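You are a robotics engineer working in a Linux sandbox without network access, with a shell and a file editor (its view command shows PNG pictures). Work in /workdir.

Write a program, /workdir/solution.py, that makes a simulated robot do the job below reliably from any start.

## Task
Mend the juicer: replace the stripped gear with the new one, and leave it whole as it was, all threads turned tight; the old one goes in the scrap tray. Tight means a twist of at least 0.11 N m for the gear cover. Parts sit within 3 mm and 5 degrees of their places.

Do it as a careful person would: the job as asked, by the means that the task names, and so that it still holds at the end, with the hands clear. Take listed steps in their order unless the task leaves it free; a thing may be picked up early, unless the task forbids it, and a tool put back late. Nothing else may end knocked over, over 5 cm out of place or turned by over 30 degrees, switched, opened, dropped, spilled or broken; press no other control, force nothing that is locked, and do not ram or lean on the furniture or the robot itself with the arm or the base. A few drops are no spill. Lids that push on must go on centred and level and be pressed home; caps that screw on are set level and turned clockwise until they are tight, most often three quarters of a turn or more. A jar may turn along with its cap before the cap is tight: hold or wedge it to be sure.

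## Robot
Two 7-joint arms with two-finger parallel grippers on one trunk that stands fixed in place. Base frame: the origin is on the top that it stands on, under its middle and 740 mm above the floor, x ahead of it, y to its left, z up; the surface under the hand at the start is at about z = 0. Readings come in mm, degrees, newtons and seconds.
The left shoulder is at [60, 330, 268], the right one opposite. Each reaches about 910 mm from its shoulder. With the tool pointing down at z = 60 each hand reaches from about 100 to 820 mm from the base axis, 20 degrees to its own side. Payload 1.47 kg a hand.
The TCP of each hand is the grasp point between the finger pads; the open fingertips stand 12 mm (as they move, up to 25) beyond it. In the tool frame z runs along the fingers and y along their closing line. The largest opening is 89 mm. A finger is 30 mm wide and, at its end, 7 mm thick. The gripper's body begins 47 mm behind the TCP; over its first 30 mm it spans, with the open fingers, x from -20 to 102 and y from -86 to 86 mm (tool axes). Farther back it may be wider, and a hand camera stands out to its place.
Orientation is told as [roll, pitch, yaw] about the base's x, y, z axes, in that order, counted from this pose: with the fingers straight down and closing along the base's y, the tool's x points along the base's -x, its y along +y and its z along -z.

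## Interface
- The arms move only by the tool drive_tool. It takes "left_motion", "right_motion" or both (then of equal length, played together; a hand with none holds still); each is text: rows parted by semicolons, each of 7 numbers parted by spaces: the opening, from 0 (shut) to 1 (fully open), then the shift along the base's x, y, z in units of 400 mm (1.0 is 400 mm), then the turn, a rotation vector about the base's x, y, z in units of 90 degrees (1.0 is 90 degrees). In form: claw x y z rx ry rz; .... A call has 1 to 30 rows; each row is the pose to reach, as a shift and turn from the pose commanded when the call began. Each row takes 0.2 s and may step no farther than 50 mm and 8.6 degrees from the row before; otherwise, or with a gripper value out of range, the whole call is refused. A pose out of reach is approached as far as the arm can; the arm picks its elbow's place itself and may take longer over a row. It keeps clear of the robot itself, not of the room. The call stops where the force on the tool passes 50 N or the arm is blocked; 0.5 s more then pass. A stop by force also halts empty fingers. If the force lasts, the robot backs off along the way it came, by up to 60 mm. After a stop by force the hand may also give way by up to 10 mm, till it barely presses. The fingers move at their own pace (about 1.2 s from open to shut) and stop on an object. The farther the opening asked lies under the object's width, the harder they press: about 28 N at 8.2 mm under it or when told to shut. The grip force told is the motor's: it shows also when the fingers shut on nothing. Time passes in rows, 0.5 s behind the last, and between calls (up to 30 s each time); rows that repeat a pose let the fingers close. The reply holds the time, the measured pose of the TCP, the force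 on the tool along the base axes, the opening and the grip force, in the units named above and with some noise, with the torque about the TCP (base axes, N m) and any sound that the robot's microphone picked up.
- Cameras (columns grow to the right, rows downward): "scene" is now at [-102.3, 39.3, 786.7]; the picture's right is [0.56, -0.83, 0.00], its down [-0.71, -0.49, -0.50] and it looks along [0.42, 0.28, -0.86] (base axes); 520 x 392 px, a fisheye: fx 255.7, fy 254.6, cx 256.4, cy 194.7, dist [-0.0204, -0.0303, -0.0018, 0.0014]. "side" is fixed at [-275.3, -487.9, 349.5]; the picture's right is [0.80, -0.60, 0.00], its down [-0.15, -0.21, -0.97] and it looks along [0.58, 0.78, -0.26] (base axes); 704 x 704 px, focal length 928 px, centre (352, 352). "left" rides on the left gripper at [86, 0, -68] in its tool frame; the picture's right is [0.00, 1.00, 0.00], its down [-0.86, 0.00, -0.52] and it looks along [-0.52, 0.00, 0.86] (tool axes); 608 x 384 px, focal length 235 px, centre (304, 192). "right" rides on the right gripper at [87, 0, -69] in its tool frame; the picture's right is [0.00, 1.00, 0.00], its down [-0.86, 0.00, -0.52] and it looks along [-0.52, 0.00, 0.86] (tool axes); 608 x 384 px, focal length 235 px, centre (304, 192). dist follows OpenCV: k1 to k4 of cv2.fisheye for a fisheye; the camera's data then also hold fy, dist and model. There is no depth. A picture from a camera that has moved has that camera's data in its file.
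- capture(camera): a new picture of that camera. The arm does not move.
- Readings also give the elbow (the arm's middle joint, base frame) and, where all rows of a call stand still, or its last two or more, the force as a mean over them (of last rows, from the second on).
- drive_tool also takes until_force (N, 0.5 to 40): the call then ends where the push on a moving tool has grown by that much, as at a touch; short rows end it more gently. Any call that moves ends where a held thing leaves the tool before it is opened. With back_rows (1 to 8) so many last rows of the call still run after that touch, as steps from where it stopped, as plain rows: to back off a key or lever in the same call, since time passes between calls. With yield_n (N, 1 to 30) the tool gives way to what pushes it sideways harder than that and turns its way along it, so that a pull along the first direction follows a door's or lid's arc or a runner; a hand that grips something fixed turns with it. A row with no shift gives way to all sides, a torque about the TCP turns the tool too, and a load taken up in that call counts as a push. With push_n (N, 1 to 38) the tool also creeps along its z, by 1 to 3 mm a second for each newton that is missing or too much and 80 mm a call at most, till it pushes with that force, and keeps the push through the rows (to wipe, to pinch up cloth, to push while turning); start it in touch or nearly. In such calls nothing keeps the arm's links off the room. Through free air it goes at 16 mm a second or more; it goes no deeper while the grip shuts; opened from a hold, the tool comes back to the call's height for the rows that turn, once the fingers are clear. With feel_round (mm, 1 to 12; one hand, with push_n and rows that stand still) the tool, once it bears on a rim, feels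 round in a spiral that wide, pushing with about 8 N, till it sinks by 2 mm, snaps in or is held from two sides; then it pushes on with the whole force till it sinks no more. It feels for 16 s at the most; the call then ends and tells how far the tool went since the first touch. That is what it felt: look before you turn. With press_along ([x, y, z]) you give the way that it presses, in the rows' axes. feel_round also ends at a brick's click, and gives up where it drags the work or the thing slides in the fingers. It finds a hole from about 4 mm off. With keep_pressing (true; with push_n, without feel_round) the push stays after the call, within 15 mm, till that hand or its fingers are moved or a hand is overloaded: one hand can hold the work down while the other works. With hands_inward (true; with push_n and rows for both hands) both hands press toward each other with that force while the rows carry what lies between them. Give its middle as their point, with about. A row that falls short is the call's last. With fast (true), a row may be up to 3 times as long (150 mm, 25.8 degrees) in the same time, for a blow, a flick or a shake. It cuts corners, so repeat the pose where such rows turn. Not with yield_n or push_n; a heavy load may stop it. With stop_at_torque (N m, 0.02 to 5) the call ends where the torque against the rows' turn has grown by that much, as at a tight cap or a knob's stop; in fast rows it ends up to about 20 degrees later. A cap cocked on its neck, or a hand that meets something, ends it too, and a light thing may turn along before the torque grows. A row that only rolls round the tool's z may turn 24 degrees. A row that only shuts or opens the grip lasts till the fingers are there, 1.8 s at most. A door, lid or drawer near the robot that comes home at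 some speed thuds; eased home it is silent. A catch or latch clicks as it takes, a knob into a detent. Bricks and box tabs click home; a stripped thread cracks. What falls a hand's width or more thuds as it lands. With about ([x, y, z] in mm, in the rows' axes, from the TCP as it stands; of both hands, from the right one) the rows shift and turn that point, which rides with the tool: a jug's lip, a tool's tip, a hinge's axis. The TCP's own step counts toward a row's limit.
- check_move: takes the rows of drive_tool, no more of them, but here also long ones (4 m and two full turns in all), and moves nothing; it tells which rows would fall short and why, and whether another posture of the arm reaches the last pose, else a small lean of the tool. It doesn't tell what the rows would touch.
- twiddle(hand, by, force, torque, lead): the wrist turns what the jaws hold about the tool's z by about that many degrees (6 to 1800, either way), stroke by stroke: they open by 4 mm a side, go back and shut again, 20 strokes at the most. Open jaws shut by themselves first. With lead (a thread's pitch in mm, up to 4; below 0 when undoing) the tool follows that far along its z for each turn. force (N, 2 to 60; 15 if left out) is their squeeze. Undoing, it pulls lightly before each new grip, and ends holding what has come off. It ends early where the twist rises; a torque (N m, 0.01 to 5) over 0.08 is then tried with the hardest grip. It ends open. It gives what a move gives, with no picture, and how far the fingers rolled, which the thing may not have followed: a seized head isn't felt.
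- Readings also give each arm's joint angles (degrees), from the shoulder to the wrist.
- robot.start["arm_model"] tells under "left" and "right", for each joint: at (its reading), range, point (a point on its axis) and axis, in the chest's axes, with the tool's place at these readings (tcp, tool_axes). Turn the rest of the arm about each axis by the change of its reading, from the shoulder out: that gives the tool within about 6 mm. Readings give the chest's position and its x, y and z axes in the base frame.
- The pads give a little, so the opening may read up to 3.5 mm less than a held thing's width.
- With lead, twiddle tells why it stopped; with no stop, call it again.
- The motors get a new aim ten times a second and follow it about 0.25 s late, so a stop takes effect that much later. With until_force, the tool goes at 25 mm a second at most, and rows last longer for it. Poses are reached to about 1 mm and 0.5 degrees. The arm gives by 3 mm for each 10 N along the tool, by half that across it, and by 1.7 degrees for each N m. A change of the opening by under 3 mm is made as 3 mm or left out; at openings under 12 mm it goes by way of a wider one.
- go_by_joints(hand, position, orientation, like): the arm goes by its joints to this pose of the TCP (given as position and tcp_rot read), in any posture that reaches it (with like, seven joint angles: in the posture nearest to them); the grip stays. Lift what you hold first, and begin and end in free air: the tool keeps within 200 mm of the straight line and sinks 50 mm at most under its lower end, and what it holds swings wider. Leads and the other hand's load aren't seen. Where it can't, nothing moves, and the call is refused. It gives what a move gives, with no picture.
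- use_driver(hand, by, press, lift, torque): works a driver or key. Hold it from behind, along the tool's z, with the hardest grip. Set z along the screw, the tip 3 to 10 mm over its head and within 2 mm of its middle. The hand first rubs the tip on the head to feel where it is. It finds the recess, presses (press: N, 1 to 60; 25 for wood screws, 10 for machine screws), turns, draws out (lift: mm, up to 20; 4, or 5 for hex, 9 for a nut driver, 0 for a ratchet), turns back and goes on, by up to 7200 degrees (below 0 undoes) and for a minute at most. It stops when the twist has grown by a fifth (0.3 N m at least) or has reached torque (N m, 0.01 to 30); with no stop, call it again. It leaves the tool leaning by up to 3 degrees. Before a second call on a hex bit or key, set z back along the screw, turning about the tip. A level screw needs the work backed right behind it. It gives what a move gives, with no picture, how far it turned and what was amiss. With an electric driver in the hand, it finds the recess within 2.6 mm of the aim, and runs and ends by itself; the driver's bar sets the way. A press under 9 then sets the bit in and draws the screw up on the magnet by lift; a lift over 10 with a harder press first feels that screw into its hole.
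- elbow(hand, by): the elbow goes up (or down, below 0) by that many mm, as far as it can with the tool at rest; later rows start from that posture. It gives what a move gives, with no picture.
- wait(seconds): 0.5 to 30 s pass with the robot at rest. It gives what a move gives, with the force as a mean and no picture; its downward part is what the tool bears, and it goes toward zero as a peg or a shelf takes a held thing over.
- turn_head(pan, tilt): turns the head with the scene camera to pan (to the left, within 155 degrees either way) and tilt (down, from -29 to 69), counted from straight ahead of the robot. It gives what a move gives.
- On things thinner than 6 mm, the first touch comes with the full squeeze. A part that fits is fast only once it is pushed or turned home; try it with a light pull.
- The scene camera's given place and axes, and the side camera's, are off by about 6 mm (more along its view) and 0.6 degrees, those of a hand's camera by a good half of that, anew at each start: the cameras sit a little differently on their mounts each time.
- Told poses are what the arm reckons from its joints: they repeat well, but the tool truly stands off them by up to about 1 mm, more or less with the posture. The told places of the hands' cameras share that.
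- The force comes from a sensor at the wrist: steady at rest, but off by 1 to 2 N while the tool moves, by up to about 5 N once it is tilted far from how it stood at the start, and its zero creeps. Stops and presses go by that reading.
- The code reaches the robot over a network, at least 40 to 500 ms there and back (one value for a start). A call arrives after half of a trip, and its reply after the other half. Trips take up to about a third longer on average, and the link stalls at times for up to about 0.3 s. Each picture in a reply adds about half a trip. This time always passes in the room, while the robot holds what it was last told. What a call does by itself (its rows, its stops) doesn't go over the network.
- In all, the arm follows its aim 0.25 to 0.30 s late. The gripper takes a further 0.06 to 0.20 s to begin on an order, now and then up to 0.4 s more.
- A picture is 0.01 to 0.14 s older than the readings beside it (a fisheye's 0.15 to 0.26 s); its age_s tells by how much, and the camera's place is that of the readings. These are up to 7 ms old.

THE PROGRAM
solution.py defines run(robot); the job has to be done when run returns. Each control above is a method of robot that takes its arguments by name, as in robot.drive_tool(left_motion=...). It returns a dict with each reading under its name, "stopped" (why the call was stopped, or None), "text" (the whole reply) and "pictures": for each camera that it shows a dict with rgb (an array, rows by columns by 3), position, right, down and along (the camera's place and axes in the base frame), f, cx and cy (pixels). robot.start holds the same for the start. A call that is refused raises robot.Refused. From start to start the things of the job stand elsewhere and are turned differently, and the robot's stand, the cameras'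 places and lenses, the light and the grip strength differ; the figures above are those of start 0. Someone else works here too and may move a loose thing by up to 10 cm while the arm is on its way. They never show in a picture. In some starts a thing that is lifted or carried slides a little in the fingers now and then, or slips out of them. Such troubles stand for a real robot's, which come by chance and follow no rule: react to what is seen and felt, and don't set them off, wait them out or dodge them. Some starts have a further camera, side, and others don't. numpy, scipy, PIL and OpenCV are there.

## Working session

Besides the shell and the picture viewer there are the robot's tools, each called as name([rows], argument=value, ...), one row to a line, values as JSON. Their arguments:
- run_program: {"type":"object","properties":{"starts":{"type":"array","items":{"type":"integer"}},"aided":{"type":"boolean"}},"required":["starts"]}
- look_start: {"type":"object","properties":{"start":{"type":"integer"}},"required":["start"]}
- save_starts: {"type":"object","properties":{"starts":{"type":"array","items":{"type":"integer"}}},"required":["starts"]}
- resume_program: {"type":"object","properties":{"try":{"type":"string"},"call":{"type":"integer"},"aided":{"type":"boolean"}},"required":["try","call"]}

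Start 0 reads:
clock: 0.0
left_position: [308.7, 398.4, 388.3]
left_tcp_rot: [0.0, 0.0, 0.0]
left_force: [0.0, 0.0, 0.0]
left_moment: [0.0, 0.0, 0.0]
left_width: 88.8
left_finger_force: 0.0
left_joint angles: [-50.5, -44.8, 19.6, 124.5, 13.9, 98.4, 145.7]
left_elbow: [-35.1, 186.1, 510.9]
right_position: [319.4, 28.6, 367.6]
right_tcp_rot: [0.0, 0.0, 0.0]
right_force: [0.0, 0.0, 0.0]
right_moment: [0.0, 0.0, 0.0]
right_width: 88.8
right_finger_force: 0.0
right_joint angles: [49.6, -6.5, 4.2, 101.2, 0.5, 85.3, -126.2]
right_elbow: [69.1, -313.0, 564.9]
chest position: [0.2, -0.0, 267.9]
chest axes: [[1.0, 0.0, 0.0], [0.0, 1.0, 0.0], [0.0, 0.0, 1.0]]
head pan, tilt: [34.3, 59.8]
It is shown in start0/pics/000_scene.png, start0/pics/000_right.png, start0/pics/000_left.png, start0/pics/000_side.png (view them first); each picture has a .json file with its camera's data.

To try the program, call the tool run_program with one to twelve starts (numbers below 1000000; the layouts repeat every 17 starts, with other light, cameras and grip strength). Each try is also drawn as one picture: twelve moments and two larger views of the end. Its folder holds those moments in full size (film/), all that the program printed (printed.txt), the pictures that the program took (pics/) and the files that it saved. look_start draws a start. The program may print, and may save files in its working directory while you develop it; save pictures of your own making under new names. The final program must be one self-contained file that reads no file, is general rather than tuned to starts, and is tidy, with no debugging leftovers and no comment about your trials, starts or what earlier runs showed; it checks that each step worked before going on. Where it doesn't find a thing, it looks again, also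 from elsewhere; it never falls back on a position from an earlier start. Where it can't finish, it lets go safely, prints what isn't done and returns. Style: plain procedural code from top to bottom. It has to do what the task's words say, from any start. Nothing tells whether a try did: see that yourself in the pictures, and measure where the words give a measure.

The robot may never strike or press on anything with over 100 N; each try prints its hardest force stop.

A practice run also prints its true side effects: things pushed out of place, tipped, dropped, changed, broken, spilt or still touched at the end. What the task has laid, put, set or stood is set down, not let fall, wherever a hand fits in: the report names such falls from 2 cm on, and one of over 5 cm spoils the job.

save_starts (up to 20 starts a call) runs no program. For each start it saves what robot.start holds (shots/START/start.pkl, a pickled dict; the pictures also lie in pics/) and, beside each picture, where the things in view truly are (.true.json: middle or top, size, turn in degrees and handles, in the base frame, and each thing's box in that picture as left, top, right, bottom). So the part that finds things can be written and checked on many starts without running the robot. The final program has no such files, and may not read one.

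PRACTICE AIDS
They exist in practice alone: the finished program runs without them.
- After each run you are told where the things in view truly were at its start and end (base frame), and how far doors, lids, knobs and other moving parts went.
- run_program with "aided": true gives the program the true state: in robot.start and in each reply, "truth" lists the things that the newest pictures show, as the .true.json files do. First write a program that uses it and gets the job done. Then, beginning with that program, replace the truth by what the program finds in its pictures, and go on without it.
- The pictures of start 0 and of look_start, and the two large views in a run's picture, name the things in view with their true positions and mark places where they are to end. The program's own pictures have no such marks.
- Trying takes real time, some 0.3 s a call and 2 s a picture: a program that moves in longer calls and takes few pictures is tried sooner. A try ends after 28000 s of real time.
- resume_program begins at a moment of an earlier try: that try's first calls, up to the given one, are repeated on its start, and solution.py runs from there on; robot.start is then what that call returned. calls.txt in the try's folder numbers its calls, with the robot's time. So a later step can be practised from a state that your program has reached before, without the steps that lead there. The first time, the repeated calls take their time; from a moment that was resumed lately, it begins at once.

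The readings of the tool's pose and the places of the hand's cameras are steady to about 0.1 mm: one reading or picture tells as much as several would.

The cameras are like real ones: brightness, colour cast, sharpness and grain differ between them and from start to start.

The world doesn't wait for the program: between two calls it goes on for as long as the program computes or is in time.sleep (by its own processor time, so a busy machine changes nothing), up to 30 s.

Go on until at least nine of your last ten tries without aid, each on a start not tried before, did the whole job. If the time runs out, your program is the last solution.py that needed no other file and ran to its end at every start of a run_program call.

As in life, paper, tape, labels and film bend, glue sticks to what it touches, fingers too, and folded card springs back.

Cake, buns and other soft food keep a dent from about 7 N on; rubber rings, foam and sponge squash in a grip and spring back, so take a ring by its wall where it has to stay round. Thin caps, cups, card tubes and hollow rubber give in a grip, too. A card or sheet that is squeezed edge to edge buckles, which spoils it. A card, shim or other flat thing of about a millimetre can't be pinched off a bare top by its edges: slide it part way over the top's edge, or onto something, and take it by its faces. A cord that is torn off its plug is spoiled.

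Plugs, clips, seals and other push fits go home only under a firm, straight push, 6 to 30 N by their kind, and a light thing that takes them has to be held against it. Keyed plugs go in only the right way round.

```bash
cd /workdir; ls -laR . | head -60; cat start0/pics/*.json; nproc; free -g; python3 -c "import cv2, scipy, numpy; print(cv2.__version__, scipy.__version__, numpy.__version__)"; pip list 2>/dev/null | head -60
```

```text
.:
total 16
drwxr-xr-x  4 agent agent 4096 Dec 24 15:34 .
drwxr-xr-x 22 root  root  4096 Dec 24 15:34 ..
drwxr-xr-x  2 agent agent 4096 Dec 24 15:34 pics
drwxr-xr-x  3 agent agent 4096 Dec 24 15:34 start0

./pics:
total 8
drwxr-xr-x 2 agent agent 4096 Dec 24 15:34 .
drwxr-xr-x 4 agent agent 4096 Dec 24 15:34 ..

./start0:
total 12
drwxr-xr-x 3 agent agent 4096 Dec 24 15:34 .
drwxr-xr-x 4 agent agent 4096 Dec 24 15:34 ..
drwxr-xr-x 2 agent agent 4096 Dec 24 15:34 pics

./start0/pics:
total 1376
drwxr-xr-x 2 agent agent   4096 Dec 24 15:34 .
drwxr-xr-x 3 agent agent   4096 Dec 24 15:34 ..
-rw-r--r-- 1 agent agent    190 Jan  1  1970 000_left.json
-rw-r--r-- 1 agent agent 289567 Jan  1  1970 000_left.png
-rw-r--r-- 1 agent agent    190 Jan  1  1970 000_right.json
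-rw-r--r-- 1 agent agent 285815 Jan  1  1970 000_right.png
-rw-r--r-- 1 agent agent    272 Jan  1  1970 000_scene.json
-rw-r--r-- 1 agent agent 260435 Jan  1  1970 000_scene.png
-rw-r--r-- 1 agent agent    197 Jan  1  1970 000_side.json
-rw-r--r-- 1 agent agent 543910 Jan  1  1970 000_side.png
{"position": [222.0, 398.5, 456.1], "right": [0.0003, 1.0, 0.0004], "down": [0.856, -0.0005, 0.5169], "along": [0.5169, 0.0002, -0.856], "f": 235.4, "cx": 304.0, "cy": 192.0, "age_s": 0.023}{"position": [233.0, 28.7, 435.3], "right": [-0.0002, 1.0, 0.0002], "down": [0.8559, 0.0001, 0.5171], "along": [0.5171, 0.0002, -0.8559], "f": 235.4, "cx": 304.0, "cy": 192.0, "age_s": 0.04}{"position": [-102.3, 39.3, 786.7], "right": [0.5636, -0.826, 0.0], "down": [-0.7142, -0.4873, -0.5025], "along": [0.4151, 0.2832, -0.8646], "f": 255.7, "cx": 256.4, "cy": 194.7, "fy": 254.6, "dist": [-0.0204, -0.0303, -0.0018, 0.0014], "model": "fisheye", "age_s": 0.156}{"position": [-275.3, -487.9, 349.5], "right": [0.8027, -0.5964, 0.0], "down": [-0.1531, -0.2061, -0.9665], "along": [0.5764, 0.7758, -0.2568], "f": 927.8, "cx": 352.0, "cy": 352.0, "age_s": 0.053}2
               total        used        free      shared  buff/cache   available
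Mem:               3           0           3           0           0           3
Swap:              0           0           0
4.12.0 1.16.1 2.3.5
```

View /workdir/start0/pics/000_scene.png

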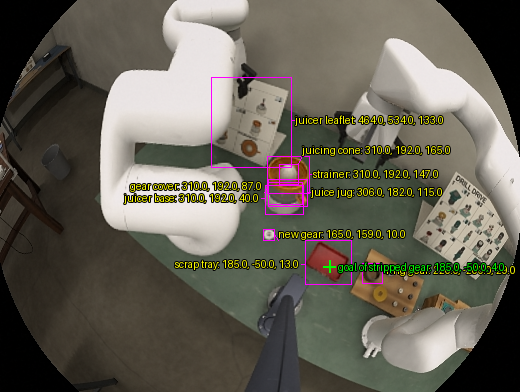

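View /workdir/start0/pics/000_right.png

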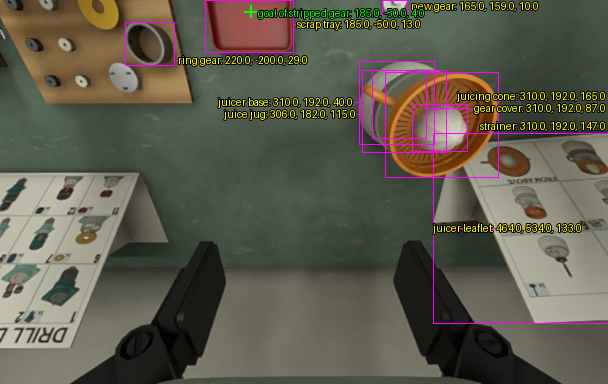

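View /workdir/start0/pics/000_left.png

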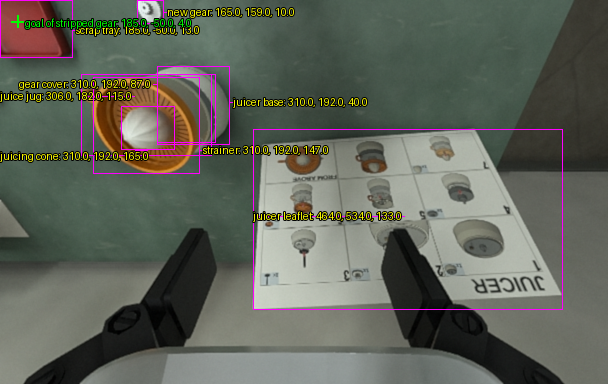

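View /workdir/start0/pics/000_side.png

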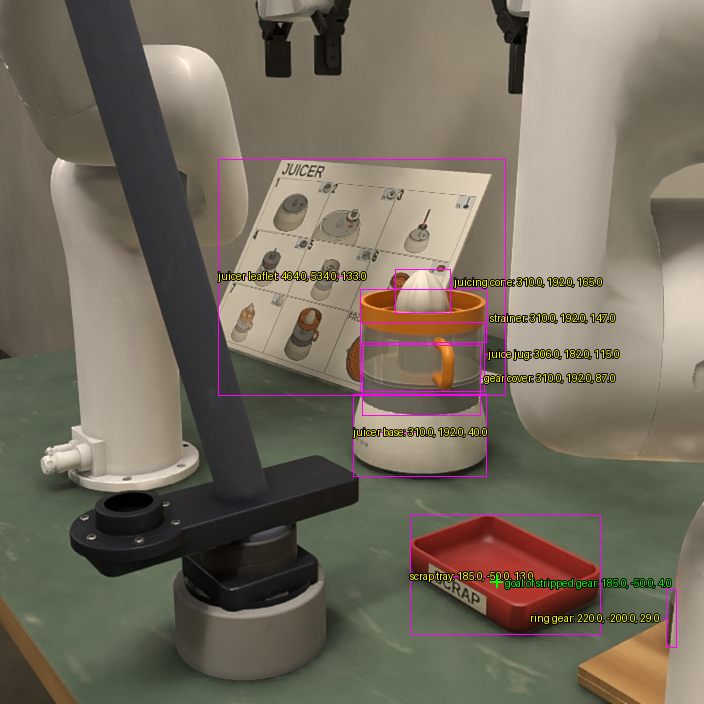

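save_starts(starts=[0,1,2,3,4,5,6,7,8,9,10,11,12,13,14,15,16])

```text
shots/0: start.pkl, pics/000_scene.true.json, pics/000_right.true.json, pics/000_left.true.json, pics/000_side.true.json
shots/1: start.pkl, pics/000_scene.true.json, pics/000_right.true.json, pics/000_left.true.json, pics/000_side.true.json
shots/2: start.pkl, pics/000_scene.true.json, pics/000_right.true.json, pics/000_left.true.json, pics/000_side.true.json
shots/3: start.pkl, pics/000_scene.true.json, pics/000_right.true.json, pics/000_left.true.json, pics/000_side.true.json
shots/4: start.pkl, pics/000_scene.true.json, pics/000_right.true.json, pics/000_left.true.json, pics/000_side.true.json
shots/5: start.pkl, pics/000_scene.true.json, pics/000_right.true.json, pics/000_left.true.json, pics/000_side.true.json
shots/6: start.pkl, pics/000_scene.true.json, pics/000_right.true.json, pics/000_left.true.json, pics/000_side.true.json
shots/7: start.pkl, pics/000_scene.true.json, pics/000_right.true.json, pics/000_left.true.json, pics/000_side.true.json
shots/8: start.pkl, pics/000_scene.true.json, pics/000_right.true.json, pics/000_left.true.json, pics/000_side.true.json
shots/9: start.pkl, pics/000_scene.true.json, pics/000_right.true.json, pics/000_left.true.json, pics/000_side.true.json
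shots/10: start.pkl, pics/000_scene.true.json, pics/000_right.true.json, pics/000_left.true.json, pics/000_side.true.json
shots/11: start.pkl, pics/000_scene.true.json, pics/000_right.true.json, pics/000_left.true.json, pics/000_side.true.json
shots/12: start.pkl, pics/000_scene.true.json, pics/000_right.true.json, pics/000_left.true.json, pics/000_side.true.json
shots/13: start.pkl, pics/000_scene.true.json, pics/000_right.true.json, pics/000_left.true.json, pics/000_side.true.json
shots/14: start.pkl, pics/000_scene.true.json, pics/000_right.true.json, pics/000_left.true.json, pics/000_side.true.json
shots/15: start.pkl, pics/000_scene.true.json, pics/000_right.true.json, pics/000_left.true.json, pics/000_side.true.json
shots/16: start.pkl, pics/000_scene.true.json, pics/000_right.true.json, pics/000_left.true.json, pics/000_side.true.json
```

```bash
cd /workdir; ls shots/0 shots/0/pics; for c in scene right left side; do echo $c; cat shots/0/pics/000_$c.true.json; echo; done; python3 -c "
import pickle
s=pickle.load(open('shots/0/start.pkl','rb'))
for k,v in s.items():
    if k=='pictures':
        for c,p in v.items(): print(c,{a:(b if a!='rgb' else b.shape) for a,b in p.items()})
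    else: print(k,repr(v))
"
```

```text
shots/0:
pics
start.pkl

shots/0/pics:
000_left.json
000_left.png
000_left.true.json
000_right.json
000_right.png
000_right.true.json
000_scene.json
000_scene.png
000_scene.true.json
000_side.json
000_side.png
000_side.true.json
scene
{"time_s": 0.0, "things": [{"name": "juicer base", "centre": [310.0, 192.0, 40.0], "size": [136.0, 136.0, 80.0], "yaw": -115.0, "tilt": 0, "foot_top_z": [0.0, 81.0], "box": [265, 185, 303, 214]}, {"name": "new gear", "centre": [165.0, 159.0, 10.0], "size": [33.0, 33.0, 19.0], "yaw": -47.0, "tilt": 0, "foot_top_z": [0.0, 19.0], "box": [263, 229, 274, 240]}, {"name": "juice jug", "centre": [306.0, 182.0, 115.0], "size": [178.0, 122.0, 52.0], "yaw": -115.0, "tilt": 0, "foot_top_z": [89.0, 141.0], "box": [268, 179, 307, 206]}, {"name": "strainer", "centre": [310.0, 192.0, 147.0], "size": [123.0, 123.0, 28.0], "yaw": -115.0, "tilt": 0, "foot_top_z": [133.0, 161.0], "box": [267, 156, 309, 193]}, {"name": "juicing cone", "centre": [310.0, 192.0, 165.0], "size": [54.0, 54.0, 52.0], "yaw": -115.0, "tilt": 0, "foot_top_z": [139.0, 191.0], "box": [279, 164, 298, 184]}, {"name": "gear cover", "centre": [310.0, 192.0, 87.0], "size": [118.0, 118.0, 49.0], "yaw": -115.0, "tilt": 0, "foot_top_z": [62.0, 111.0], "box": [268, 182, 302, 204]}, {"name": "press scrap", "top": [185.0, -50.0, 4.0], "size": [114.0, 84.0], "yaw": -90.0}, {"name": "juicer leaflet", "centre": [464.0, 534.0, 133.0], "size": [420.0, 193.0, 265.0], "yaw": -85.0, "tilt": 0, "foot_top_z": [0.0, 265.0], "box": [211, 77, 291, 167]}, {"name": "scrap tray", "centre": [185.0, -50.0, 13.0], "size": [120.0, 90.0, 25.0], "yaw": -90.0, "tilt": 0, "foot_top_z": [0.0, 25.0], "box": [305, 240, 351, 284]}, {"name": "ring gear", "centre": [220.0, -200.0, 29.0],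 "size": [53.0, 53.0, 29.0], "yaw": -90.0, "tilt": 0, "foot_top_z": [14.0, 43.0], "box": [362, 263, 382, 283]}]}
right
{"time_s": 0.0, "things": [{"name": "juicer base", "centre": [310.0, 192.0, 40.0], "size": [136.0, 136.0, 80.0], "yaw": -115.0, "tilt": 0, "foot_top_z": [0.0, 81.0], "box": [359, 61, 434, 144]}, {"name": "new gear", "centre": [165.0, 159.0, 10.0], "size": [33.0, 33.0, 19.0], "yaw": -47.0, "tilt": 0, "foot_top_z": [0.0, 19.0], "box": [382, 0, 407, 15]}, {"name": "juice jug", "centre": [306.0, 182.0, 115.0], "size": [178.0, 122.0, 52.0], "yaw": -115.0, "tilt": 0, "foot_top_z": [89.0, 141.0], "box": [362, 70, 446, 152]}, {"name": "strainer", "centre": [310.0, 192.0, 147.0], "size": [123.0, 123.0, 28.0], "yaw": -115.0, "tilt": 0, "foot_top_z": [133.0, 161.0], "box": [385, 72, 498, 177]}, {"name": "juicing cone", "centre": [310.0, 192.0, 165.0], "size": [54.0, 54.0, 52.0], "yaw": -115.0, "tilt": 0, "foot_top_z": [139.0, 191.0], "box": [412, 104, 467, 151]}, {"name": "gear cover", "centre": [310.0, 192.0, 87.0], "size": [118.0, 118.0, 49.0], "yaw": -115.0, "tilt": 0, "foot_top_z": [62.0, 111.0], "box": [372, 70, 426, 138]}, {"name": "press scrap", "top": [185.0, -50.0, 4.0], "size": [114.0, 84.0], "yaw": -90.0}, {"name": "juicer leaflet", "centre": [464.0, 534.0, 133.0], "size": [420.0, 193.0, 265.0], "yaw": -85.0, "tilt": 0, "foot_top_z": [0.0, 265.0], "box": [433, 133, 608, 323]}, {"name": "scrap tray", "centre": [185.0, -50.0, 13.0], "size": [120.0, 90.0, 25.0], "yaw": -90.0, "tilt": 0, "foot_top_z": [0.0, 25.0], "box": [205, 0, 293, 52]}, {"name": "ring gear", "centre": [220.0, -200.0, 29.0], "size": [53.0, 53.0, 29.0], "yaw": -90.0, "tilt": 0, "foot_top_z": [14.0, 43.0], "box": [125, 22, 174, 65]}]}
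left
{"time_s": 0.0, "things": [{"name": "juicer base", "centre": [310.0, 192.0, 40.0], "size": [136.0, 136.0, 80.0], "yaw": -115.0, "tilt": 0, "foot_top_z": [0.0, 81.0], "box": [157, 66, 229, 144]}, {"name": "new gear", "centre": [165.0, 159.0, 10.0], "size": [33.0, 33.0, 19.0], "yaw": -47.0, "tilt": 0, "foot_top_z": [0.0, 19.0], "box": [137, 0, 163, 23]}, {"name": "juice jug", "centre": [306.0, 182.0, 115.0], "size": [178.0, 122.0, 52.0], "yaw": -115.0, "tilt": 0, "foot_top_z": [89.0, 141.0], "box": [81, 74, 211, 155]}, {"name": "strainer", "centre": [310.0, 192.0, 147.0], "size": [123.0, 123.0, 28.0], "yaw": -115.0, "tilt": 0, "foot_top_z": [133.0, 161.0], "box": [93, 77, 199, 173]}, {"name": "juicing cone", "centre": [310.0, 192.0, 165.0], "size": [54.0, 54.0, 52.0], "yaw": -115.0, "tilt": 0, "foot_top_z": [139.0, 191.0], "box": [121, 106, 174, 149]}, {"name": "gear cover", "centre": [310.0, 192.0, 87.0], "size": [118.0, 118.0, 49.0], "yaw": -115.0, "tilt": 0, "foot_top_z": [62.0, 111.0], "box": [157, 74, 215, 142]}, {"name": "press scrap", "top": [185.0, -50.0, 4.0], "size": [114.0, 84.0], "yaw": -90.0}, {"name": "juicer leaflet", "centre": [464.0, 534.0, 133.0], "size": [420.0, 193.0, 265.0], "yaw": -85.0, "tilt": 0, "foot_top_z": [0.0, 265.0], "box": [253, 129, 562, 309]}, {"name": "scrap tray", "centre": [185.0, -50.0, 13.0], "size": [120.0, 90.0, 25.0], "yaw": -90.0, "tilt": 0, "foot_top_z": [0.0, 25.0], "box": [0, 0, 72, 57]}, {"name": "ring gear", "centre": [220.0, -200.0, 29.0], "size": [53.0, 53.0, 29.0], "yaw": -90.0, "tilt": 0, "foot_top_z": [14.0, 43.0]}]}
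side
{"time_s": 0.0, "things": [{"name": "juicer base", "centre": [310.0, 192.0, 40.0], "size": [136.0, 136.0, 80.0], "yaw": -115.0, "tilt": 0, "foot_top_z": [0.0, 81.0], "box": [353, 394, 486, 476]}, {"name": "new gear", "centre": [165.0, 159.0, 10.0], "size": [33.0, 33.0, 19.0], "yaw": -47.0, "tilt": 0, "foot_top_z": [0.0, 19.0]}, {"name": "juice jug", "centre": [306.0, 182.0, 115.0], "size": [178.0, 122.0, 52.0], "yaw": -115.0, "tilt": 0, "foot_top_z": [89.0, 141.0], "box": [360, 322, 484, 391]}, {"name": "strainer", "centre": [310.0, 192.0, 147.0], "size": [123.0, 123.0, 28.0], "yaw": -115.0, "tilt": 0, "foot_top_z": [133.0, 161.0], "box": [360, 289, 486, 342]}, {"name": "juicing cone", "centre": [310.0, 192.0, 165.0], "size": [54.0, 54.0, 52.0], "yaw": -115.0, "tilt": 0, "foot_top_z": [139.0, 191.0], "box": [395, 269, 450, 313]}, {"name": "gear cover", "centre": [310.0, 192.0, 87.0], "size": [118.0, 118.0, 49.0], "yaw": -115.0, "tilt": 0, "foot_top_z": [62.0, 111.0], "box": [362, 345, 480, 415]}, {"name": "press scrap", "top": [185.0, -50.0, 4.0], "size": [114.0, 84.0], "yaw": -90.0}, {"name": "juicer leaflet", "centre": [464.0, 534.0, 133.0], "size": [420.0, 193.0, 265.0], "yaw": -85.0, "tilt": 0, "foot_top_z": [0.0, 265.0], "box": [218, 159, 505, 395]}, {"name": "scrap tray", "centre": [185.0, -50.0, 13.0], "size": [120.0, 90.0, 25.0], "yaw": -90.0, "tilt": 0, "foot_top_z": [0.0, 25.0], "box": [410, 515, 600, 634]}, {"name": "ring gear", "centre": [220.0, -200.0, 29.0], "size": [53.0, 53.0, 29.0], "yaw": -90.0, "tilt": 0, "foot_top_z": [14.0, 43.0], "box": [666, 589, 676, 647]}]}
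stopped None
text 'clock: 0.0\nleft_position: [308.7, 398.4, 388.3]\nleft_tcp_rot: [0.0, 0.0, 0.0]\nleft_force: [0.0, 0.0, 0.0]\nleft_moment: [0.0, 0.0, 0.0]\nleft_width: 88.8\nleft_finger_force: 0.0\nleft_joint angles: [-50.5, -44.8, 19.6, 124.5, 13.9, 98.4, 145.7]\nleft_elbow: [-35.1, 186.1, 510.9]\nright_position: [319.4, 28.6, 367.6]\nright_tcp_rot: [0.0, 0.0, 0.0]\nright_force: [0.0, 0.0, 0.0]\nright_moment: [0.0, 0.0, 0.0]\nright_width: 88.8\nright_finger_force: 0.0\nright_joint angles: [49.6, -6.5, 4.2, 101.2, 0.5, 85.3, -126.2]\nright_elbow: [69.1, -313.0, 564.9]\nchest position: [0.2, -0.0, 267.9]\nchest axes: [[1.0, 0.0, 0.0], [0.0, 1.0, 0.0], [0.0, 0.0, 1.0]]\nhead pan, tilt: [34.3, 59.8]'
clock 0.0
left_position [308.7, 398.4, 388.3]
left_tcp_rot [0.0, 0.0, 0.0]
left_force [0.0, 0.0, 0.0]
left_moment [0.0, 0.0, 0.0]
left_width 88.8
left_finger_force 0.0
left_joint angles [-50.5, -44.8, 19.6, 124.5, 13.9, 98.4, 145.7]
left_elbow [-35.1, 186.1, 510.9]
right_position [319.4, 28.6, 367.6]
right_tcp_rot [0.0, 0.0, 0.0]
right_force [0.0, 0.0, 0.0]
right_moment [0.0, 0.0, 0.0]
right_width 88.8
right_finger_force 0.0
right_joint angles [49.6, -6.5, 4.2, 101.2, 0.5, 85.3, -126.2]
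right_elbow [69.1, -313.0, 564.9]
chest position [0.2, -0.0, 267.9]
chest axes [[1.0, 0.0, 0.0], [0.0, 1.0, 0.0], [0.0, 0.0, 1.0]]
head pan, tilt [34.3, 59.8]
scene {'position': array([-102.3,   39.3,  786.7]), 'right': array([ 0.5636, -0.826 ,  0.    ]), 'down': array([-0.7142, -0.4873, -0.5025]), 'along': array([ 0.4151,  0.2832, -0.8646]), 'f': 255.7, 'cx': 256.4, 'cy': 194.7, 'fy': 254.6, 'dist': array([-0.0204, -0.0303, -0.0018,  0.0014]), 'model': 'fisheye', 'age_s': 0.156, 'rgb': (392, 520, 3)}
right {'position': array([233. ,  28.7, 435.3]), 'right': array([-2.e-04,  1.e+00,  2.e-04]), 'down': array([8.559e-01, 1.000e-04, 5.171e-01]), 'along': array([ 5.171e-01,  2.000e-04, -8.559e-01]), 'f': 235.4, 'cx': 304.0, 'cy': 192.0, 'age_s': 0.04, 'rgb': (384, 608, 3)}
left {'position': array([222. , 398.5, 456.1]), 'right': array([3.e-04, 1.e+00, 4.e-04]), 'down': array([ 8.560e-01, -5.000e-04,  5.169e-01]), 'along': array([ 5.169e-01,  2.000e-04, -8.560e-01]), 'f': 235.4, 'cx': 304.0, 'cy': 192.0, 'age_s': 0.023, 'rgb': (384, 608, 3)}
side {'position': array([-275.3, -487.9,  349.5]), 'right': array([ 0.8027, -0.5964,  0.    ]), 'down': array([-0.1531, -0.2061, -0.9665]), 'along': array([ 0.5764,  0.7758, -0.2568]), 'f': 927.8, 'cx': 352.0, 'cy': 352.0, 'age_s': 0.053, 'rgb': (704, 704, 3)}
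arm_model {'left': {'at': [-50.51, -44.85, 19.64, 124.47, 13.86, 98.41, 145.71], 'range': [[-175.0, 175.0], [-116.0, 118.0], [-175.0, 175.0], [-3.0, 181.0], [-175.0, 175.0], [-95.0, 178.0], [-175.0, 175.0]], 'point': [[60.0, 330.0, 0.0], [60.0, 330.0, 0.0], [-71.4, 170.5, 207.8], [-35.5, 186.4, 242.6], [245.9, 355.5, 367.2], [245.9, 355.5, 367.2], [308.8, 398.2, 270.2]], 'axis': [[0.0, 0.0, -1.0], [-0.7717, 0.6359, 0.0], [0.4485, 0.5443, -0.709], [-0.5753, 0.7829, 0.2371], [-0.8178, -0.5566, -0.1463], [-0.5627, 0.8267, 0.0], [0.0, -0.0001, 1.0]], 'slides': [False, False, False, False, False, False, False], 'tcp': [308.8, 398.3, 120.4], 'tool_axes': [[-1.0, 0.0007, 0.0], [0.0007, 1.0, 0.0001], [0.0, 0.0001, -1.0]]}, 'right': {'at': [49.62, -6.52, 4.16, 101.2, 0.45, 85.31, -126.24], 'range': [[-175.0, 175.0], [-116.0, 118.0], [-175.0, 175.0], [-3.0, 181.0], [-175.0, 175.0], [-95.0, 178.0], [-175.0, 175.0]], 'point': [[60.0, -330.0, 0.0], [60.0, -330.0, 0.0], [38.5, -355.3, 291.1], [69.2, -313.2, 297.1], [274.5, -32.6, 346.3], [274.5, -32.6, 346.3], [319.5, 28.7, 249.3]], 'axis': [[0.0, 0.0, 1.0], [-0.7618, 0.6478, 0.0], [-0.0735, -0.0865, 0.9935], [-0.8065, 0.5911, -0.0082], [0.5897, 0.8035, -0.0819], [-0.8062, 0.5917, -0.0004], [0.0002, -0.0003, -1.0]], 'slides': [False, False, False, False, False, False, False], 'tcp': [319.5, 28.6, 99.5], 'tool_axes': [[-1.0, 0.0006, -0.0002], [0.0006, 1.0, -0.0003], [0.0002, -0.0003, -1.0]]}}
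```

```bash
cd /workdir; python3 -c "
import pickle,json
for i in range(17):
    s=pickle.load(open(f'shots/{i}/start.pkl','rb'))
    print('---',i,s['left_position'],s['right_position'],s['chest position'],s['head pan, tilt'],list(s['pictures']), s['left_tcp_rot'], s['right_tcp_rot'], s['arm_model']['left']['point'][0], s['arm_model']['right']['point'][0])
    T={}
    for c in s['pictures']:
        for t in json.load(open(f'shots/{i}/pics/000_{c}.true.json'))['things']: T[t['name']]=t
    for n,t in T.items():
        print('   ',n,t.get('centre',t.get('top')),t['size'],t['yaw'],t.get('foot_top_z'))
"
```

```text
--- 0 [308.7, 398.4, 388.3] [319.4, 28.6, 367.6] [0.2, -0.0, 267.9] [34.3, 59.8] ['scene', 'right', 'left', 'side'] [0.0, 0.0, 0.0] [0.0, 0.0, 0.0] [60.0, 330.0, 0.0] [60.0, -330.0, 0.0]
    juicer base [310.0, 192.0, 40.0] [136.0, 136.0, 80.0] -115.0 [0.0, 81.0]
    new gear [165.0, 159.0, 10.0] [33.0, 33.0, 19.0] -47.0 [0.0, 19.0]
    juice jug [306.0, 182.0, 115.0] [178.0, 122.0, 52.0] -115.0 [89.0, 141.0]
    strainer [310.0, 192.0, 147.0] [123.0, 123.0, 28.0] -115.0 [133.0, 161.0]
    juicing cone [310.0, 192.0, 165.0] [54.0, 54.0, 52.0] -115.0 [139.0, 191.0]
    gear cover [310.0, 192.0, 87.0] [118.0, 118.0, 49.0] -115.0 [62.0, 111.0]
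    press scrap [185.0, -50.0, 4.0] [114.0, 84.0] -90.0 None
    juicer leaflet [464.0, 534.0, 133.0] [420.0, 193.0, 265.0] -85.0 [0.0, 265.0]
    scrap tray [185.0, -50.0, 13.0] [120.0, 90.0, 25.0] -90.0 [0.0, 25.0]
    ring gear [220.0, -200.0, 29.0] [53.0, 53.0, 29.0] -90.0 [14.0, 43.0]
--- 1 [376.8, 507.0, 358.5] [316.5, 47.9, 394.8] [0.1, -0.0, 268.1] [38.5, 61.3] ['scene', 'right', 'left', 'side'] [0.0, 0.0, 0.2] [0.0, -0.1, 0.1] [60.0, 330.0, 0.0] [60.0, -330.0, 0.0]
    juicer base [284.0, 181.0, 40.0] [136.0, 136.0, 80.0] -60.0 [0.0, 81.0]
    new gear [43.0, 108.0, 10.0] [33.0, 33.0, 19.0] 102.0 [0.0, 19.0]
    juice jug [289.0, 171.0, 115.0] [178.0, 122.0, 52.0] -60.0 [89.0, 141.0]
    strainer [284.0, 181.0, 147.0] [123.0, 123.0, 28.0] -60.0 [133.0, 161.0]
    juicing cone [284.0, 181.0, 165.0] [54.0, 54.0, 52.0] -60.0 [139.0, 191.0]
    gear cover [284.0, 181.0, 87.0] [118.0, 118.0, 49.0] -60.0 [62.0, 111.0]
    press scrap [185.0, -50.0, 4.0] [114.0, 84.0] -90.0 None
    juicer leaflet [546.0, 422.0, 133.0] [420.0, 193.0, 265.0] -90.0 [0.0, 265.0]
    scrap tray [185.0, -50.0, 13.0] [120.0, 90.0, 25.0] -90.0 [0.0, 25.0]
--- 2 [319.2, -27.6, 412.0] [351.3, -389.0, 370.7] [-0.0, -0.0, 268.1] [-25.4, 41.4] ['scene', 'right', 'left', 'side'] [0.0, 0.0, 0.0] [0.0, 0.0, 0.0] [60.0, 330.0, 0.0] [60.0, -330.0, 0.0]
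    juicer base [403.0, -263.0, 40.0] [136.0, 136.0, 80.0] -134.0 [0.0, 81.0]
    new gear [151.0, -245.0, 10.0] [33.0, 33.0, 19.0] 99.0 [0.0, 19.0]
    juice jug [396.0, -271.0, 115.0] [178.0, 122.0, 52.0] -134.0 [89.0, 141.0]
    strainer [403.0, -263.0, 147.0] [123.0, 123.0, 28.0] -134.0 [133.0, 161.0]
    juicing cone [403.0, -263.0, 165.0] [54.0, 54.0, 52.0] -134.0 [139.0, 191.0]
    gear cover [403.0, -263.0, 87.0] [118.0, 118.0, 49.0] -134.0 [62.0, 111.0]
    press scrap [235.0, -400.0, 4.0] [114.0, 84.0] -90.0 None
    scrap tray [235.0, -400.0, 13.0] [120.0, 90.0, 25.0] -90.0 [0.0, 25.0]
    ring gear [270.0, -550.0, 29.0] [53.0, 53.0, 29.0] -90.0 [14.0, 43.0]
    planet carrier [315.0, -610.0, 23.0] [43.0, 43.0, 24.0] -90.0 [11.0, 35.0]
    wear plate [225.0, -610.0, 23.0] [52.0, 52.0, 2.0] -90.0 [22.0, 24.0]
    juicer leaflet [576.0, 110.0, 133.0] [420.0, 193.0, 265.0] -106.0 [0.0, 265.0]
    gear board [270.0, -640.0, 12.0] [170.0, 250.0, 24.0] 0.0 [0.0, 24.0]
--- 3 [394.9, 521.2, 326.9] [462.6, 10.5, 303.5] [-0.1, -0.0, 268.0] [17.7, 51.9] ['scene', 'right', 'left', 'side'] [0.0, 0.1, -0.1] [0.0, 0.0, 0.0] [60.0, 330.0, 0.0] [60.0, -330.0, 0.0]
    juicer base [241.0, 227.0, 40.0] [136.0, 136.0, 80.0] -93.0 [0.0, 81.0]
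    new gear [142.0, 119.0, 10.0] [33.0, 33.0, 19.0] -168.0 [0.0, 19.0]
    juice jug [240.0, 216.0, 115.0] [178.0, 122.0, 52.0] -93.0 [89.0, 141.0]
    strainer [241.0, 227.0, 147.0] [123.0, 123.0, 28.0] -93.0 [133.0, 161.0]
    juicing cone [241.0, 227.0, 165.0] [54.0, 54.0, 52.0] -93.0 [139.0, 191.0]
    gear cover [241.0, 227.0, 87.0] [118.0, 118.0, 49.0] -93.0 [62.0, 111.0]
    press scrap [185.0, -50.0, 4.0] [114.0, 84.0] -90.0 None
    juicer leaflet [483.0, 534.0, 133.0] [420.0, 193.0, 265.0] -87.0 [0.0, 265.0]
    scrap tray [185.0, -50.0, 13.0] [120.0, 90.0, 25.0] -90.0 [0.0, 25.0]
    ring gear [220.0, -200.0, 29.0] [53.0, 53.0, 29.0] -90.0 [14.0, 43.0]
    planet carrier [265.0, -260.0, 23.0] [43.0, 43.0, 24.0] -90.0 [11.0, 35.0]
--- 4 [361.8, 392.8, 318.2] [318.5, 33.1, 397.9] [-0.1, -0.0, 268.0] [19.3, 65.1] ['scene', 'right', 'left', 'side'] [0.0, 0.0, -0.1] [0.0, 0.0, 0.0] [60.0, 330.0, 0.0] [60.0, -330.0, 0.0]
    juicer base [311.0, 186.0, 40.0] [136.0, 136.0, 80.0] -97.0 [0.0, 81.0]
    new gear [144.0, 164.0, 10.0] [33.0, 33.0, 19.0] -107.0 [0.0, 19.0]
    juice jug [310.0, 175.0, 115.0] [178.0, 122.0, 52.0] -97.0 [89.0, 141.0]
    strainer [311.0, 186.0, 147.0] [123.0, 123.0, 28.0] -97.0 [133.0, 161.0]
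    juicing cone [311.0, 186.0, 165.0] [54.0, 54.0, 52.0] -97.0 [139.0, 191.0]
    gear cover [311.0, 186.0, 87.0] [118.0, 118.0, 49.0] -97.0 [62.0, 111.0]
    press scrap [185.0, -50.0, 4.0] [114.0, 84.0] -90.0 None
    juicer leaflet [422.0, 544.0, 133.0] [420.0, 193.0, 265.0] -85.0 [0.0, 265.0]
    scrap tray [185.0, -50.0, 13.0] [120.0, 90.0, 25.0] -90.0 [0.0, 25.0]
    ring gear [220.0, -200.0, 29.0] [53.0, 53.0, 29.0] -90.0 [14.0, 43.0]
--- 5 [391.5, -12.0, 409.3] [405.6, -439.0, 355.2] [0.1, -0.1, 268.1] [-18.1, 51.2] ['scene', 'right', 'left', 'side'] [0.0, 0.0, -0.1] [-0.2, 0.0, 0.2] [60.0, 330.0, 0.0] [60.0, -330.0, 0.0]
    juicer base [335.0, -194.0, 40.0] [136.0, 136.0, 80.0] 77.0 [0.0, 81.0]
    new gear [284.0, -51.0, 10.0] [33.0, 33.0, 19.0] 12.0 [0.0, 19.0]
    juice jug [338.0, -184.0, 115.0] [178.0, 122.0, 52.0] 77.0 [89.0, 141.0]
    strainer [335.0, -194.0, 147.0] [123.0, 123.0, 28.0] 77.0 [133.0, 161.0]
    juicing cone [335.0, -194.0, 165.0] [54.0, 54.0, 52.0] 77.0 [139.0, 191.0]
    gear cover [335.0, -194.0, 87.0] [118.0, 118.0, 49.0] 77.0 [62.0, 111.0]
    press scrap [148.0, -77.0, 4.0] [114.0, 84.0] -136.0 None
    juicer leaflet [246.0, -584.0, 133.0] [420.0, 193.0, 265.0] 124.0 [0.0, 265.0]
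--- 6 [375.8, 110.4, 304.8] [382.1, -260.8, 345.5] [-0.0, -0.0, 268.1] [11.2, 58.7] ['scene', 'right', 'left', 'side'] [0.0, 0.0, 0.0] [-0.1, 0.0, 0.0] [60.0, 330.0, 0.0] [60.0, -330.0, 0.0]
    juicer base [310.0, -61.0, 40.0] [136.0, 136.0, 80.0] 74.0 [0.0, 81.0]
    new gear [332.0, -243.0, 10.0] [33.0, 33.0, 19.0] 148.0 [0.0, 19.0]
    juice jug [313.0, -51.0, 115.0] [178.0, 122.0, 52.0] 74.0 [89.0, 141.0]
    strainer [310.0, -61.0, 147.0] [123.0, 123.0, 28.0] 74.0 [133.0, 161.0]
    juicing cone [310.0, -61.0, 165.0] [54.0, 54.0, 52.0] 74.0 [139.0, 191.0]
    gear cover [310.0, -61.0, 87.0] [118.0, 118.0, 49.0] 74.0 [62.0, 111.0]
    press scrap [165.0, 46.0, 4.0] [114.0, 84.0] -142.0 None
    scrap tray [165.0, 46.0, 13.0] [120.0, 90.0, 25.0] -142.0 [0.0, 25.0]
    juicer leaflet [255.0, -572.0, 133.0] [420.0, 193.0, 265.0] 135.0 [0.0, 265.0]
--- 7 [371.8, 511.3, 395.4] [390.3, 33.1, 351.4] [0.1, 0.1, 268.0] [8.9, 48.6] ['scene', 'right', 'left', 'side'] [-0.1, 0.1, 0.0] [0.0, 0.0, -0.1] [60.0, 330.0, 0.0] [60.0, -330.0, 0.0]
    juicer base [277.0, 204.0, 40.0] [136.0, 136.0, 80.0] -111.0 [0.0, 81.0]
    new gear [104.0, -53.0, 10.0] [33.0, 33.0, 19.0] -28.0 [0.0, 19.0]
    juice jug [273.0, 194.0, 115.0] [178.0, 122.0, 52.0] -111.0 [89.0, 141.0]
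    strainer [277.0, 204.0, 147.0] [123.0, 123.0, 28.0] -111.0 [133.0, 161.0]
    juicing cone [277.0, 204.0, 165.0] [54.0, 54.0, 52.0] -111.0 [139.0, 191.0]
    gear cover [277.0, 204.0, 87.0] [118.0, 118.0, 49.0] -111.0 [62.0, 111.0]
    press scrap [235.0, -200.0, 4.0] [114.0, 84.0] -90.0 None
    juicer leaflet [528.0, 364.0, 133.0] [420.0, 193.0, 265.0] -76.0 [0.0, 265.0]
    scrap tray [235.0, -200.0, 13.0] [120.0, 90.0, 25.0] -90.0 [0.0, 25.0]
--- 8 [364.8, 468.1, 317.8] [388.0, 52.4, 318.6] [0.0, -0.1, 267.9] [41.2, 65.8] ['scene', 'right', 'left', 'side'] [0.0, 0.0, 0.0] [0.0, 0.0, 0.0] [60.0, 330.0, 0.0] [60.0, -330.0, 0.0]
    juicer base [244.0, 287.0, 40.0] [136.0, 136.0, 80.0] -67.0 [0.0, 81.0]
    new gear [261.0, 21.0, 10.0] [33.0, 33.0, 19.0] 69.0 [0.0, 19.0]
    juice jug [248.0, 277.0, 115.0] [178.0, 122.0, 52.0] -67.0 [89.0, 141.0]
    strainer [244.0, 287.0, 147.0] [123.0, 123.0, 28.0] -67.0 [133.0, 161.0]
    juicing cone [244.0, 287.0, 165.0] [54.0, 54.0, 52.0] -67.0 [139.0, 191.0]
    gear cover [244.0, 287.0, 87.0] [118.0, 118.0, 49.0] -67.0 [62.0, 111.0]
    press scrap [157.0, 24.0, 4.0] [114.0, 84.0] -81.0 None
    juicer leaflet [543.0, 430.0, 133.0] [420.0, 193.0, 265.0] -105.0 [0.0, 265.0]
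    scrap tray [157.0, 24.0, 13.0] [120.0, 90.0, 25.0] -81.0 [0.0, 25.0]
    ring gear [220.0, -200.0, 29.0] [53.0, 53.0, 29.0] -90.0 [14.0, 43.0]
    planet carrier [265.0, -260.0, 23.0] [43.0, 43.0, 24.0] -90.0 [11.0, 35.0]
--- 9 [339.6, 484.7, 374.4] [549.5, -330.3, 357.1] [-0.0, 0.1, 268.0] [21.8, 65.1] ['scene', 'right', 'left', 'side'] [0.0, 0.1, 0.0] [0.0, -0.1, -0.1] [60.0, 330.0, 0.0] [60.0, -330.0, 0.0]
    juicer base [279.0, 275.0, 40.0] [136.0, 136.0, 80.0] -154.0 [0.0, 81.0]
    new gear [165.0, 118.0, 10.0] [33.0, 33.0, 19.0] -96.0 [0.0, 19.0]
    juice jug [270.0, 271.0, 115.0] [178.0, 122.0, 52.0] -154.0 [89.0, 141.0]
    strainer [279.0, 275.0, 147.0] [123.0, 123.0, 28.0] -154.0 [133.0, 161.0]
    juicing cone [279.0, 275.0, 165.0] [54.0, 54.0, 52.0] -154.0 [139.0, 191.0]
    gear cover [279.0, 275.0, 87.0] [118.0, 118.0, 49.0] -154.0 [62.0, 111.0]
    press scrap [143.0, -11.0, 4.0] [114.0, 84.0] -10.0 None
    drill leaflet [539.0, -520.0, 133.0] [420.0, 193.0, 265.0] -90.0 [0.0, 265.0]
    juicer leaflet [526.0, 362.0, 133.0] [420.0, 193.0, 265.0] -89.0 [0.0, 265.0]
    nylon planet gear [270.0, -330.0, 19.0] [16.0, 16.0, 10.0] -90.0 [14.0, 24.0]
    steel planet gear [270.0, -380.0, 19.0] [16.0, 16.0, 10.0] -90.0 [14.0, 24.0]
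    planet carrier [265.0, -260.0, 23.0] [43.0, 43.0, 24.0] -90.0 [11.0, 35.0]
--- 10 [343.1, 440.5, 369.2] [384.3, 74.6, 384.6] [0.2, 0.0, 268.1] [-21.2, 60.0] ['scene', 'right', 'left', 'side'] [0.0, 0.1, -0.1] [0.0, 0.0, -0.1] [60.0, 330.0, 0.0] [60.0, -330.0, 0.0]
    juicer base [170.0, 182.0, 40.0] [136.0, 136.0, 80.0] -86.0 [0.0, 81.0]
    new gear [241.0, -51.0, 10.0] [33.0, 33.0, 19.0] 81.0 [0.0, 19.0]
    juice jug [171.0, 171.0, 115.0] [178.0, 122.0, 52.0] -86.0 [89.0, 141.0]
    strainer [170.0, 182.0, 147.0] [123.0, 123.0, 28.0] -86.0 [133.0, 161.0]
    juicing cone [170.0, 182.0, 165.0] [54.0, 54.0, 52.0] -86.0 [139.0, 191.0]
    gear cover [170.0, 182.0, 87.0] [118.0, 118.0, 49.0] -86.0 [62.0, 111.0]
    press scrap [235.0, -200.0, 4.0] [114.0, 84.0] -90.0 None
    juicer leaflet [489.0, 417.0, 133.0] [420.0, 193.0, 265.0] -99.0 [0.0, 265.0]
--- 11 [372.4, 118.5, 327.4] [342.8, -189.3, 359.6] [-0.0, -0.1, 267.9] [-9.6, 61.7] ['scene', 'right', 'left', 'side'] [0.0, 0.0, -0.1] [0.0, 0.0, -0.1] [60.0, 330.0, 0.0] [60.0, -330.0, 0.0]
    juicer base [182.0, 25.0, 40.0] [136.0, 136.0, 80.0] -90.0 [0.0, 81.0]
    new gear [186.0, -96.0, 10.0] [33.0, 33.0, 19.0] -29.0 [0.0, 19.0]
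    juice jug [182.0, 14.0, 115.0] [178.0, 122.0, 52.0] -90.0 [89.0, 141.0]
    strainer [182.0, 25.0, 147.0] [123.0, 123.0, 28.0] -90.0 [133.0, 161.0]
    juicing cone [182.0, 25.0, 165.0] [54.0, 54.0, 52.0] -90.0 [139.0, 191.0]
    gear cover [182.0, 25.0, 87.0] [118.0, 118.0, 49.0] -90.0 [62.0, 111.0]
    press scrap [251.0, -274.0, 4.0] [114.0, 84.0] -152.0 None
    juicer leaflet [463.0, 252.0, 133.0] [420.0, 193.0, 265.0] -98.0 [0.0, 265.0]
    scrap tray [251.0, -274.0, 13.0] [120.0, 90.0, 25.0] -152.0 [0.0, 25.0]
    ring gear [270.0, -450.0, 29.0] [53.0, 53.0, 29.0] -90.0 [14.0, 43.0]
--- 12 [427.8, 433.5, 387.2] [316.7, 48.5, 392.4] [0.1, 0.0, 268.0] [5.0, 54.9] ['scene', 'right', 'left', 'side'] [0.0, 0.0, 0.1] [0.0, 0.0, 0.0] [60.0, 330.0, 0.0] [60.0, -330.0, 0.0]
    juicer base [347.0, 184.0, 40.0] [136.0, 136.0, 80.0] -108.0 [0.0, 81.0]
    new gear [95.0, -49.0, 10.0] [33.0, 33.0, 19.0] -167.0 [0.0, 19.0]
    juice jug [344.0, 174.0, 115.0] [178.0, 122.0, 52.0] -108.0 [89.0, 141.0]
    strainer [347.0, 184.0, 147.0] [123.0, 123.0, 28.0] -108.0 [133.0, 161.0]
    juicing cone [347.0, 184.0, 165.0] [54.0, 54.0, 52.0] -108.0 [139.0, 191.0]
    gear cover [347.0, 184.0, 87.0] [118.0, 118.0, 49.0] -108.0 [62.0, 111.0]
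    press scrap [206.0, 39.0, 4.0] [114.0, 84.0] 111.0 None
    scrap tray [206.0, 39.0, 13.0] [120.0, 90.0, 25.0] 111.0 [0.0, 25.0]
--- 13 [456.8, 74.1, 401.1] [383.0, -380.3, 343.6] [-0.0, -0.0, 267.9] [21.6, 47.2] ['scene', 'right', 'left', 'side'] [0.0, 0.0, -0.1] [0.0, 0.0, 0.0] [60.0, 330.0, 0.0] [60.0, -330.0, 0.0]
    juicer base [328.0, -125.0, 40.0] [136.0, 136.0, 80.0] 90.0 [0.0, 81.0]
    new gear [139.0, -89.0, 10.0] [33.0, 33.0, 19.0] 149.0 [0.0, 19.0]
    juice jug [328.0, -114.0, 115.0] [178.0, 122.0, 52.0] 90.0 [89.0, 141.0]
    strainer [328.0, -125.0, 147.0] [123.0, 123.0, 28.0] 90.0 [133.0, 161.0]
    juicing cone [328.0, -125.0, 165.0] [54.0, 54.0, 52.0] 90.0 [139.0, 191.0]
    gear cover [328.0, -125.0, 87.0] [118.0, 118.0, 49.0] 90.0 [62.0, 111.0]
    press scrap [159.0, 52.0, 4.0] [114.0, 84.0] -144.0 None
    juicer leaflet [314.0, -588.0, 133.0] [420.0, 193.0, 265.0] 147.0 [0.0, 265.0]
--- 14 [380.8, 90.4, 394.2] [384.0, -258.6, 325.1] [0.0, 0.1, 268.1] [-8.7, 59.8] ['scene', 'right', 'left', 'side'] [0.0, 0.1, 0.0] [0.0, 0.0, 0.0] [60.0, 330.0, 0.0] [60.0, -330.0, 0.0]
    juicer base [406.0, -54.0, 40.0] [136.0, 136.0, 80.0] 138.0 [0.0, 81.0]
    new gear [135.0, 82.0, 10.0] [33.0, 33.0, 19.0] 21.0 [0.0, 19.0]
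    juice jug [398.0, -46.0, 115.0] [178.0, 122.0, 52.0] 138.0 [89.0, 141.0]
    strainer [406.0, -54.0, 147.0] [123.0, 123.0, 28.0] 138.0 [133.0, 161.0]
    juicing cone [406.0, -54.0, 165.0] [54.0, 54.0, 52.0] 138.0 [139.0, 191.0]
    gear cover [406.0, -54.0, 87.0] [118.0, 118.0, 49.0] 138.0 [62.0, 111.0]
    press scrap [127.0, -57.0, 4.0] [114.0, 84.0] 132.0 None
    juicer leaflet [369.0, -486.0, 133.0] [420.0, 193.0, 265.0] 137.0 [0.0, 265.0]
--- 15 [350.0, 176.6, 363.6] [381.8, -87.4, 363.6] [0.2, -0.0, 267.8] [-23.6, 55.7] ['scene', 'right', 'left', 'side'] [0.0, -0.1, 0.0] [0.0, 0.0, 0.0] [60.0, 330.0, 0.0] [60.0, -330.0, 0.0]
    juicer base [193.0, 58.0, 40.0] [136.0, 136.0, 80.0] -52.0 [0.0, 81.0]
    new gear [109.0, -83.0, 10.0] [33.0, 33.0, 19.0] -84.0 [0.0, 19.0]
    drive gear [193.0, 58.0, 122.0] [53.0, 53.0, 104.0] -52.0 [70.0, 174.0]
    juice jug [199.0, 49.0, 115.0] [178.0, 122.0, 52.0] -52.0 [89.0, 141.0]
    strainer [193.0, 58.0, 147.0] [123.0, 123.0, 28.0] -52.0 [133.0, 161.0]
    juicing cone [193.0, 58.0, 165.0] [54.0, 54.0, 52.0] -52.0 [139.0, 191.0]
    gear cover [193.0, 58.0, 87.0] [118.0, 118.0, 49.0] -52.0 [62.0, 111.0]
    press scrap [192.0, -216.0, 4.0] [114.0, 84.0] 104.0 None
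    juicer leaflet [573.0, 262.0, 133.0] [420.0, 193.0, 265.0] -88.0 [0.0, 265.0]
    scrap tray [192.0, -216.0, 13.0] [120.0, 90.0, 25.0] 104.0 [0.0, 25.0]
--- 16 [405.4, 490.1, 334.7] [386.3, 64.5, 317.7] [0.0, -0.1, 267.9] [1.4, 63.2] ['scene', 'right', 'left', 'side'] [-0.3, 0.1, 0.3] [0.0, 0.0, 0.0] [60.0, 330.0, 0.0] [60.0, -330.0, 0.0]
    juicer base [133.0, 186.0, 40.0] [136.0, 136.0, 80.0] -30.0 [0.0, 81.0]
    new gear [271.0, -18.0, 10.0] [33.0, 33.0, 19.0] -83.0 [0.0, 19.0]
    juice jug [142.0, 181.0, 115.0] [178.0, 122.0, 52.0] -30.0 [89.0, 141.0]
    strainer [133.0, 186.0, 147.0] [123.0, 123.0, 28.0] -30.0 [133.0, 161.0]
    juicing cone [133.0, 186.0, 165.0] [54.0, 54.0, 52.0] -30.0 [139.0, 191.0]
    gear cover [133.0, 186.0, 87.0] [118.0, 118.0, 49.0] -30.0 [62.0, 111.0]
    press scrap [342.0, 130.0, 4.0] [114.0, 84.0] -73.0 None
    scrap tray [342.0, 130.0, 13.0] [120.0, 90.0, 25.0] -73.0 [0.0, 25.0]
    nylon planet gear [502.0, 389.0, 19.0] [16.0, 16.0, 10.0] 45.0 [14.0, 24.0]
    steel planet gear [537.0, 424.0, 19.0] [16.0, 16.0, 10.0] 45.0 [14.0, 24.0]
    planet carrier [421.0, 371.0, 23.0] [43.0, 43.0, 24.0] 45.0 [11.0, 35.0]
    gear board [474.0, 361.0, 12.0] [170.0, 250.0, 24.0] 135.0 [0.0, 24.0]
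    drill leaflet [411.0, 749.0, 133.0] [420.0, 193.0, 265.0] 45.0 [0.0, 265.0]
    drill nose [651.0, 509.0, 67.0] [62.0, 62.0, 98.0] 45.0 [18.0, 116.0]
```

```bash
cd /workdir; python3 -c "
import pickle,cv2,numpy as np
ims=[]
for i in range(17):
    s=pickle.load(open(f'shots/{i}/start.pkl','rb'))
    im=s['pictures']['scene']['rgb'][:,:,::-1].copy()
    im=cv2.resize(im,(520,392))
    cv2.putText(im,str(i),(5,25),0,0.8,(0,255,255),2)
    ims.append(im)
ims.append(ims[0]*0)
for k in range(2):
    g=np.vstack([np.hstack(ims[k*9+r*3:k*9+r*3+3]) for r in range(3)])
    cv2.imwrite(f'pics/scenes{k}.png',g)
s=pickle.load(open(f'shots/0/start.pkl','rb'))
im=s['pictures']['side']['rgb'][:,:,::-1]
cv2.imwrite('pics/z.png',cv2.resize(im[150:490,200:520],None,fx=4,fy=4,interpolation=cv2.INTER_CUBIC))
"
```

```text
(no output)
```

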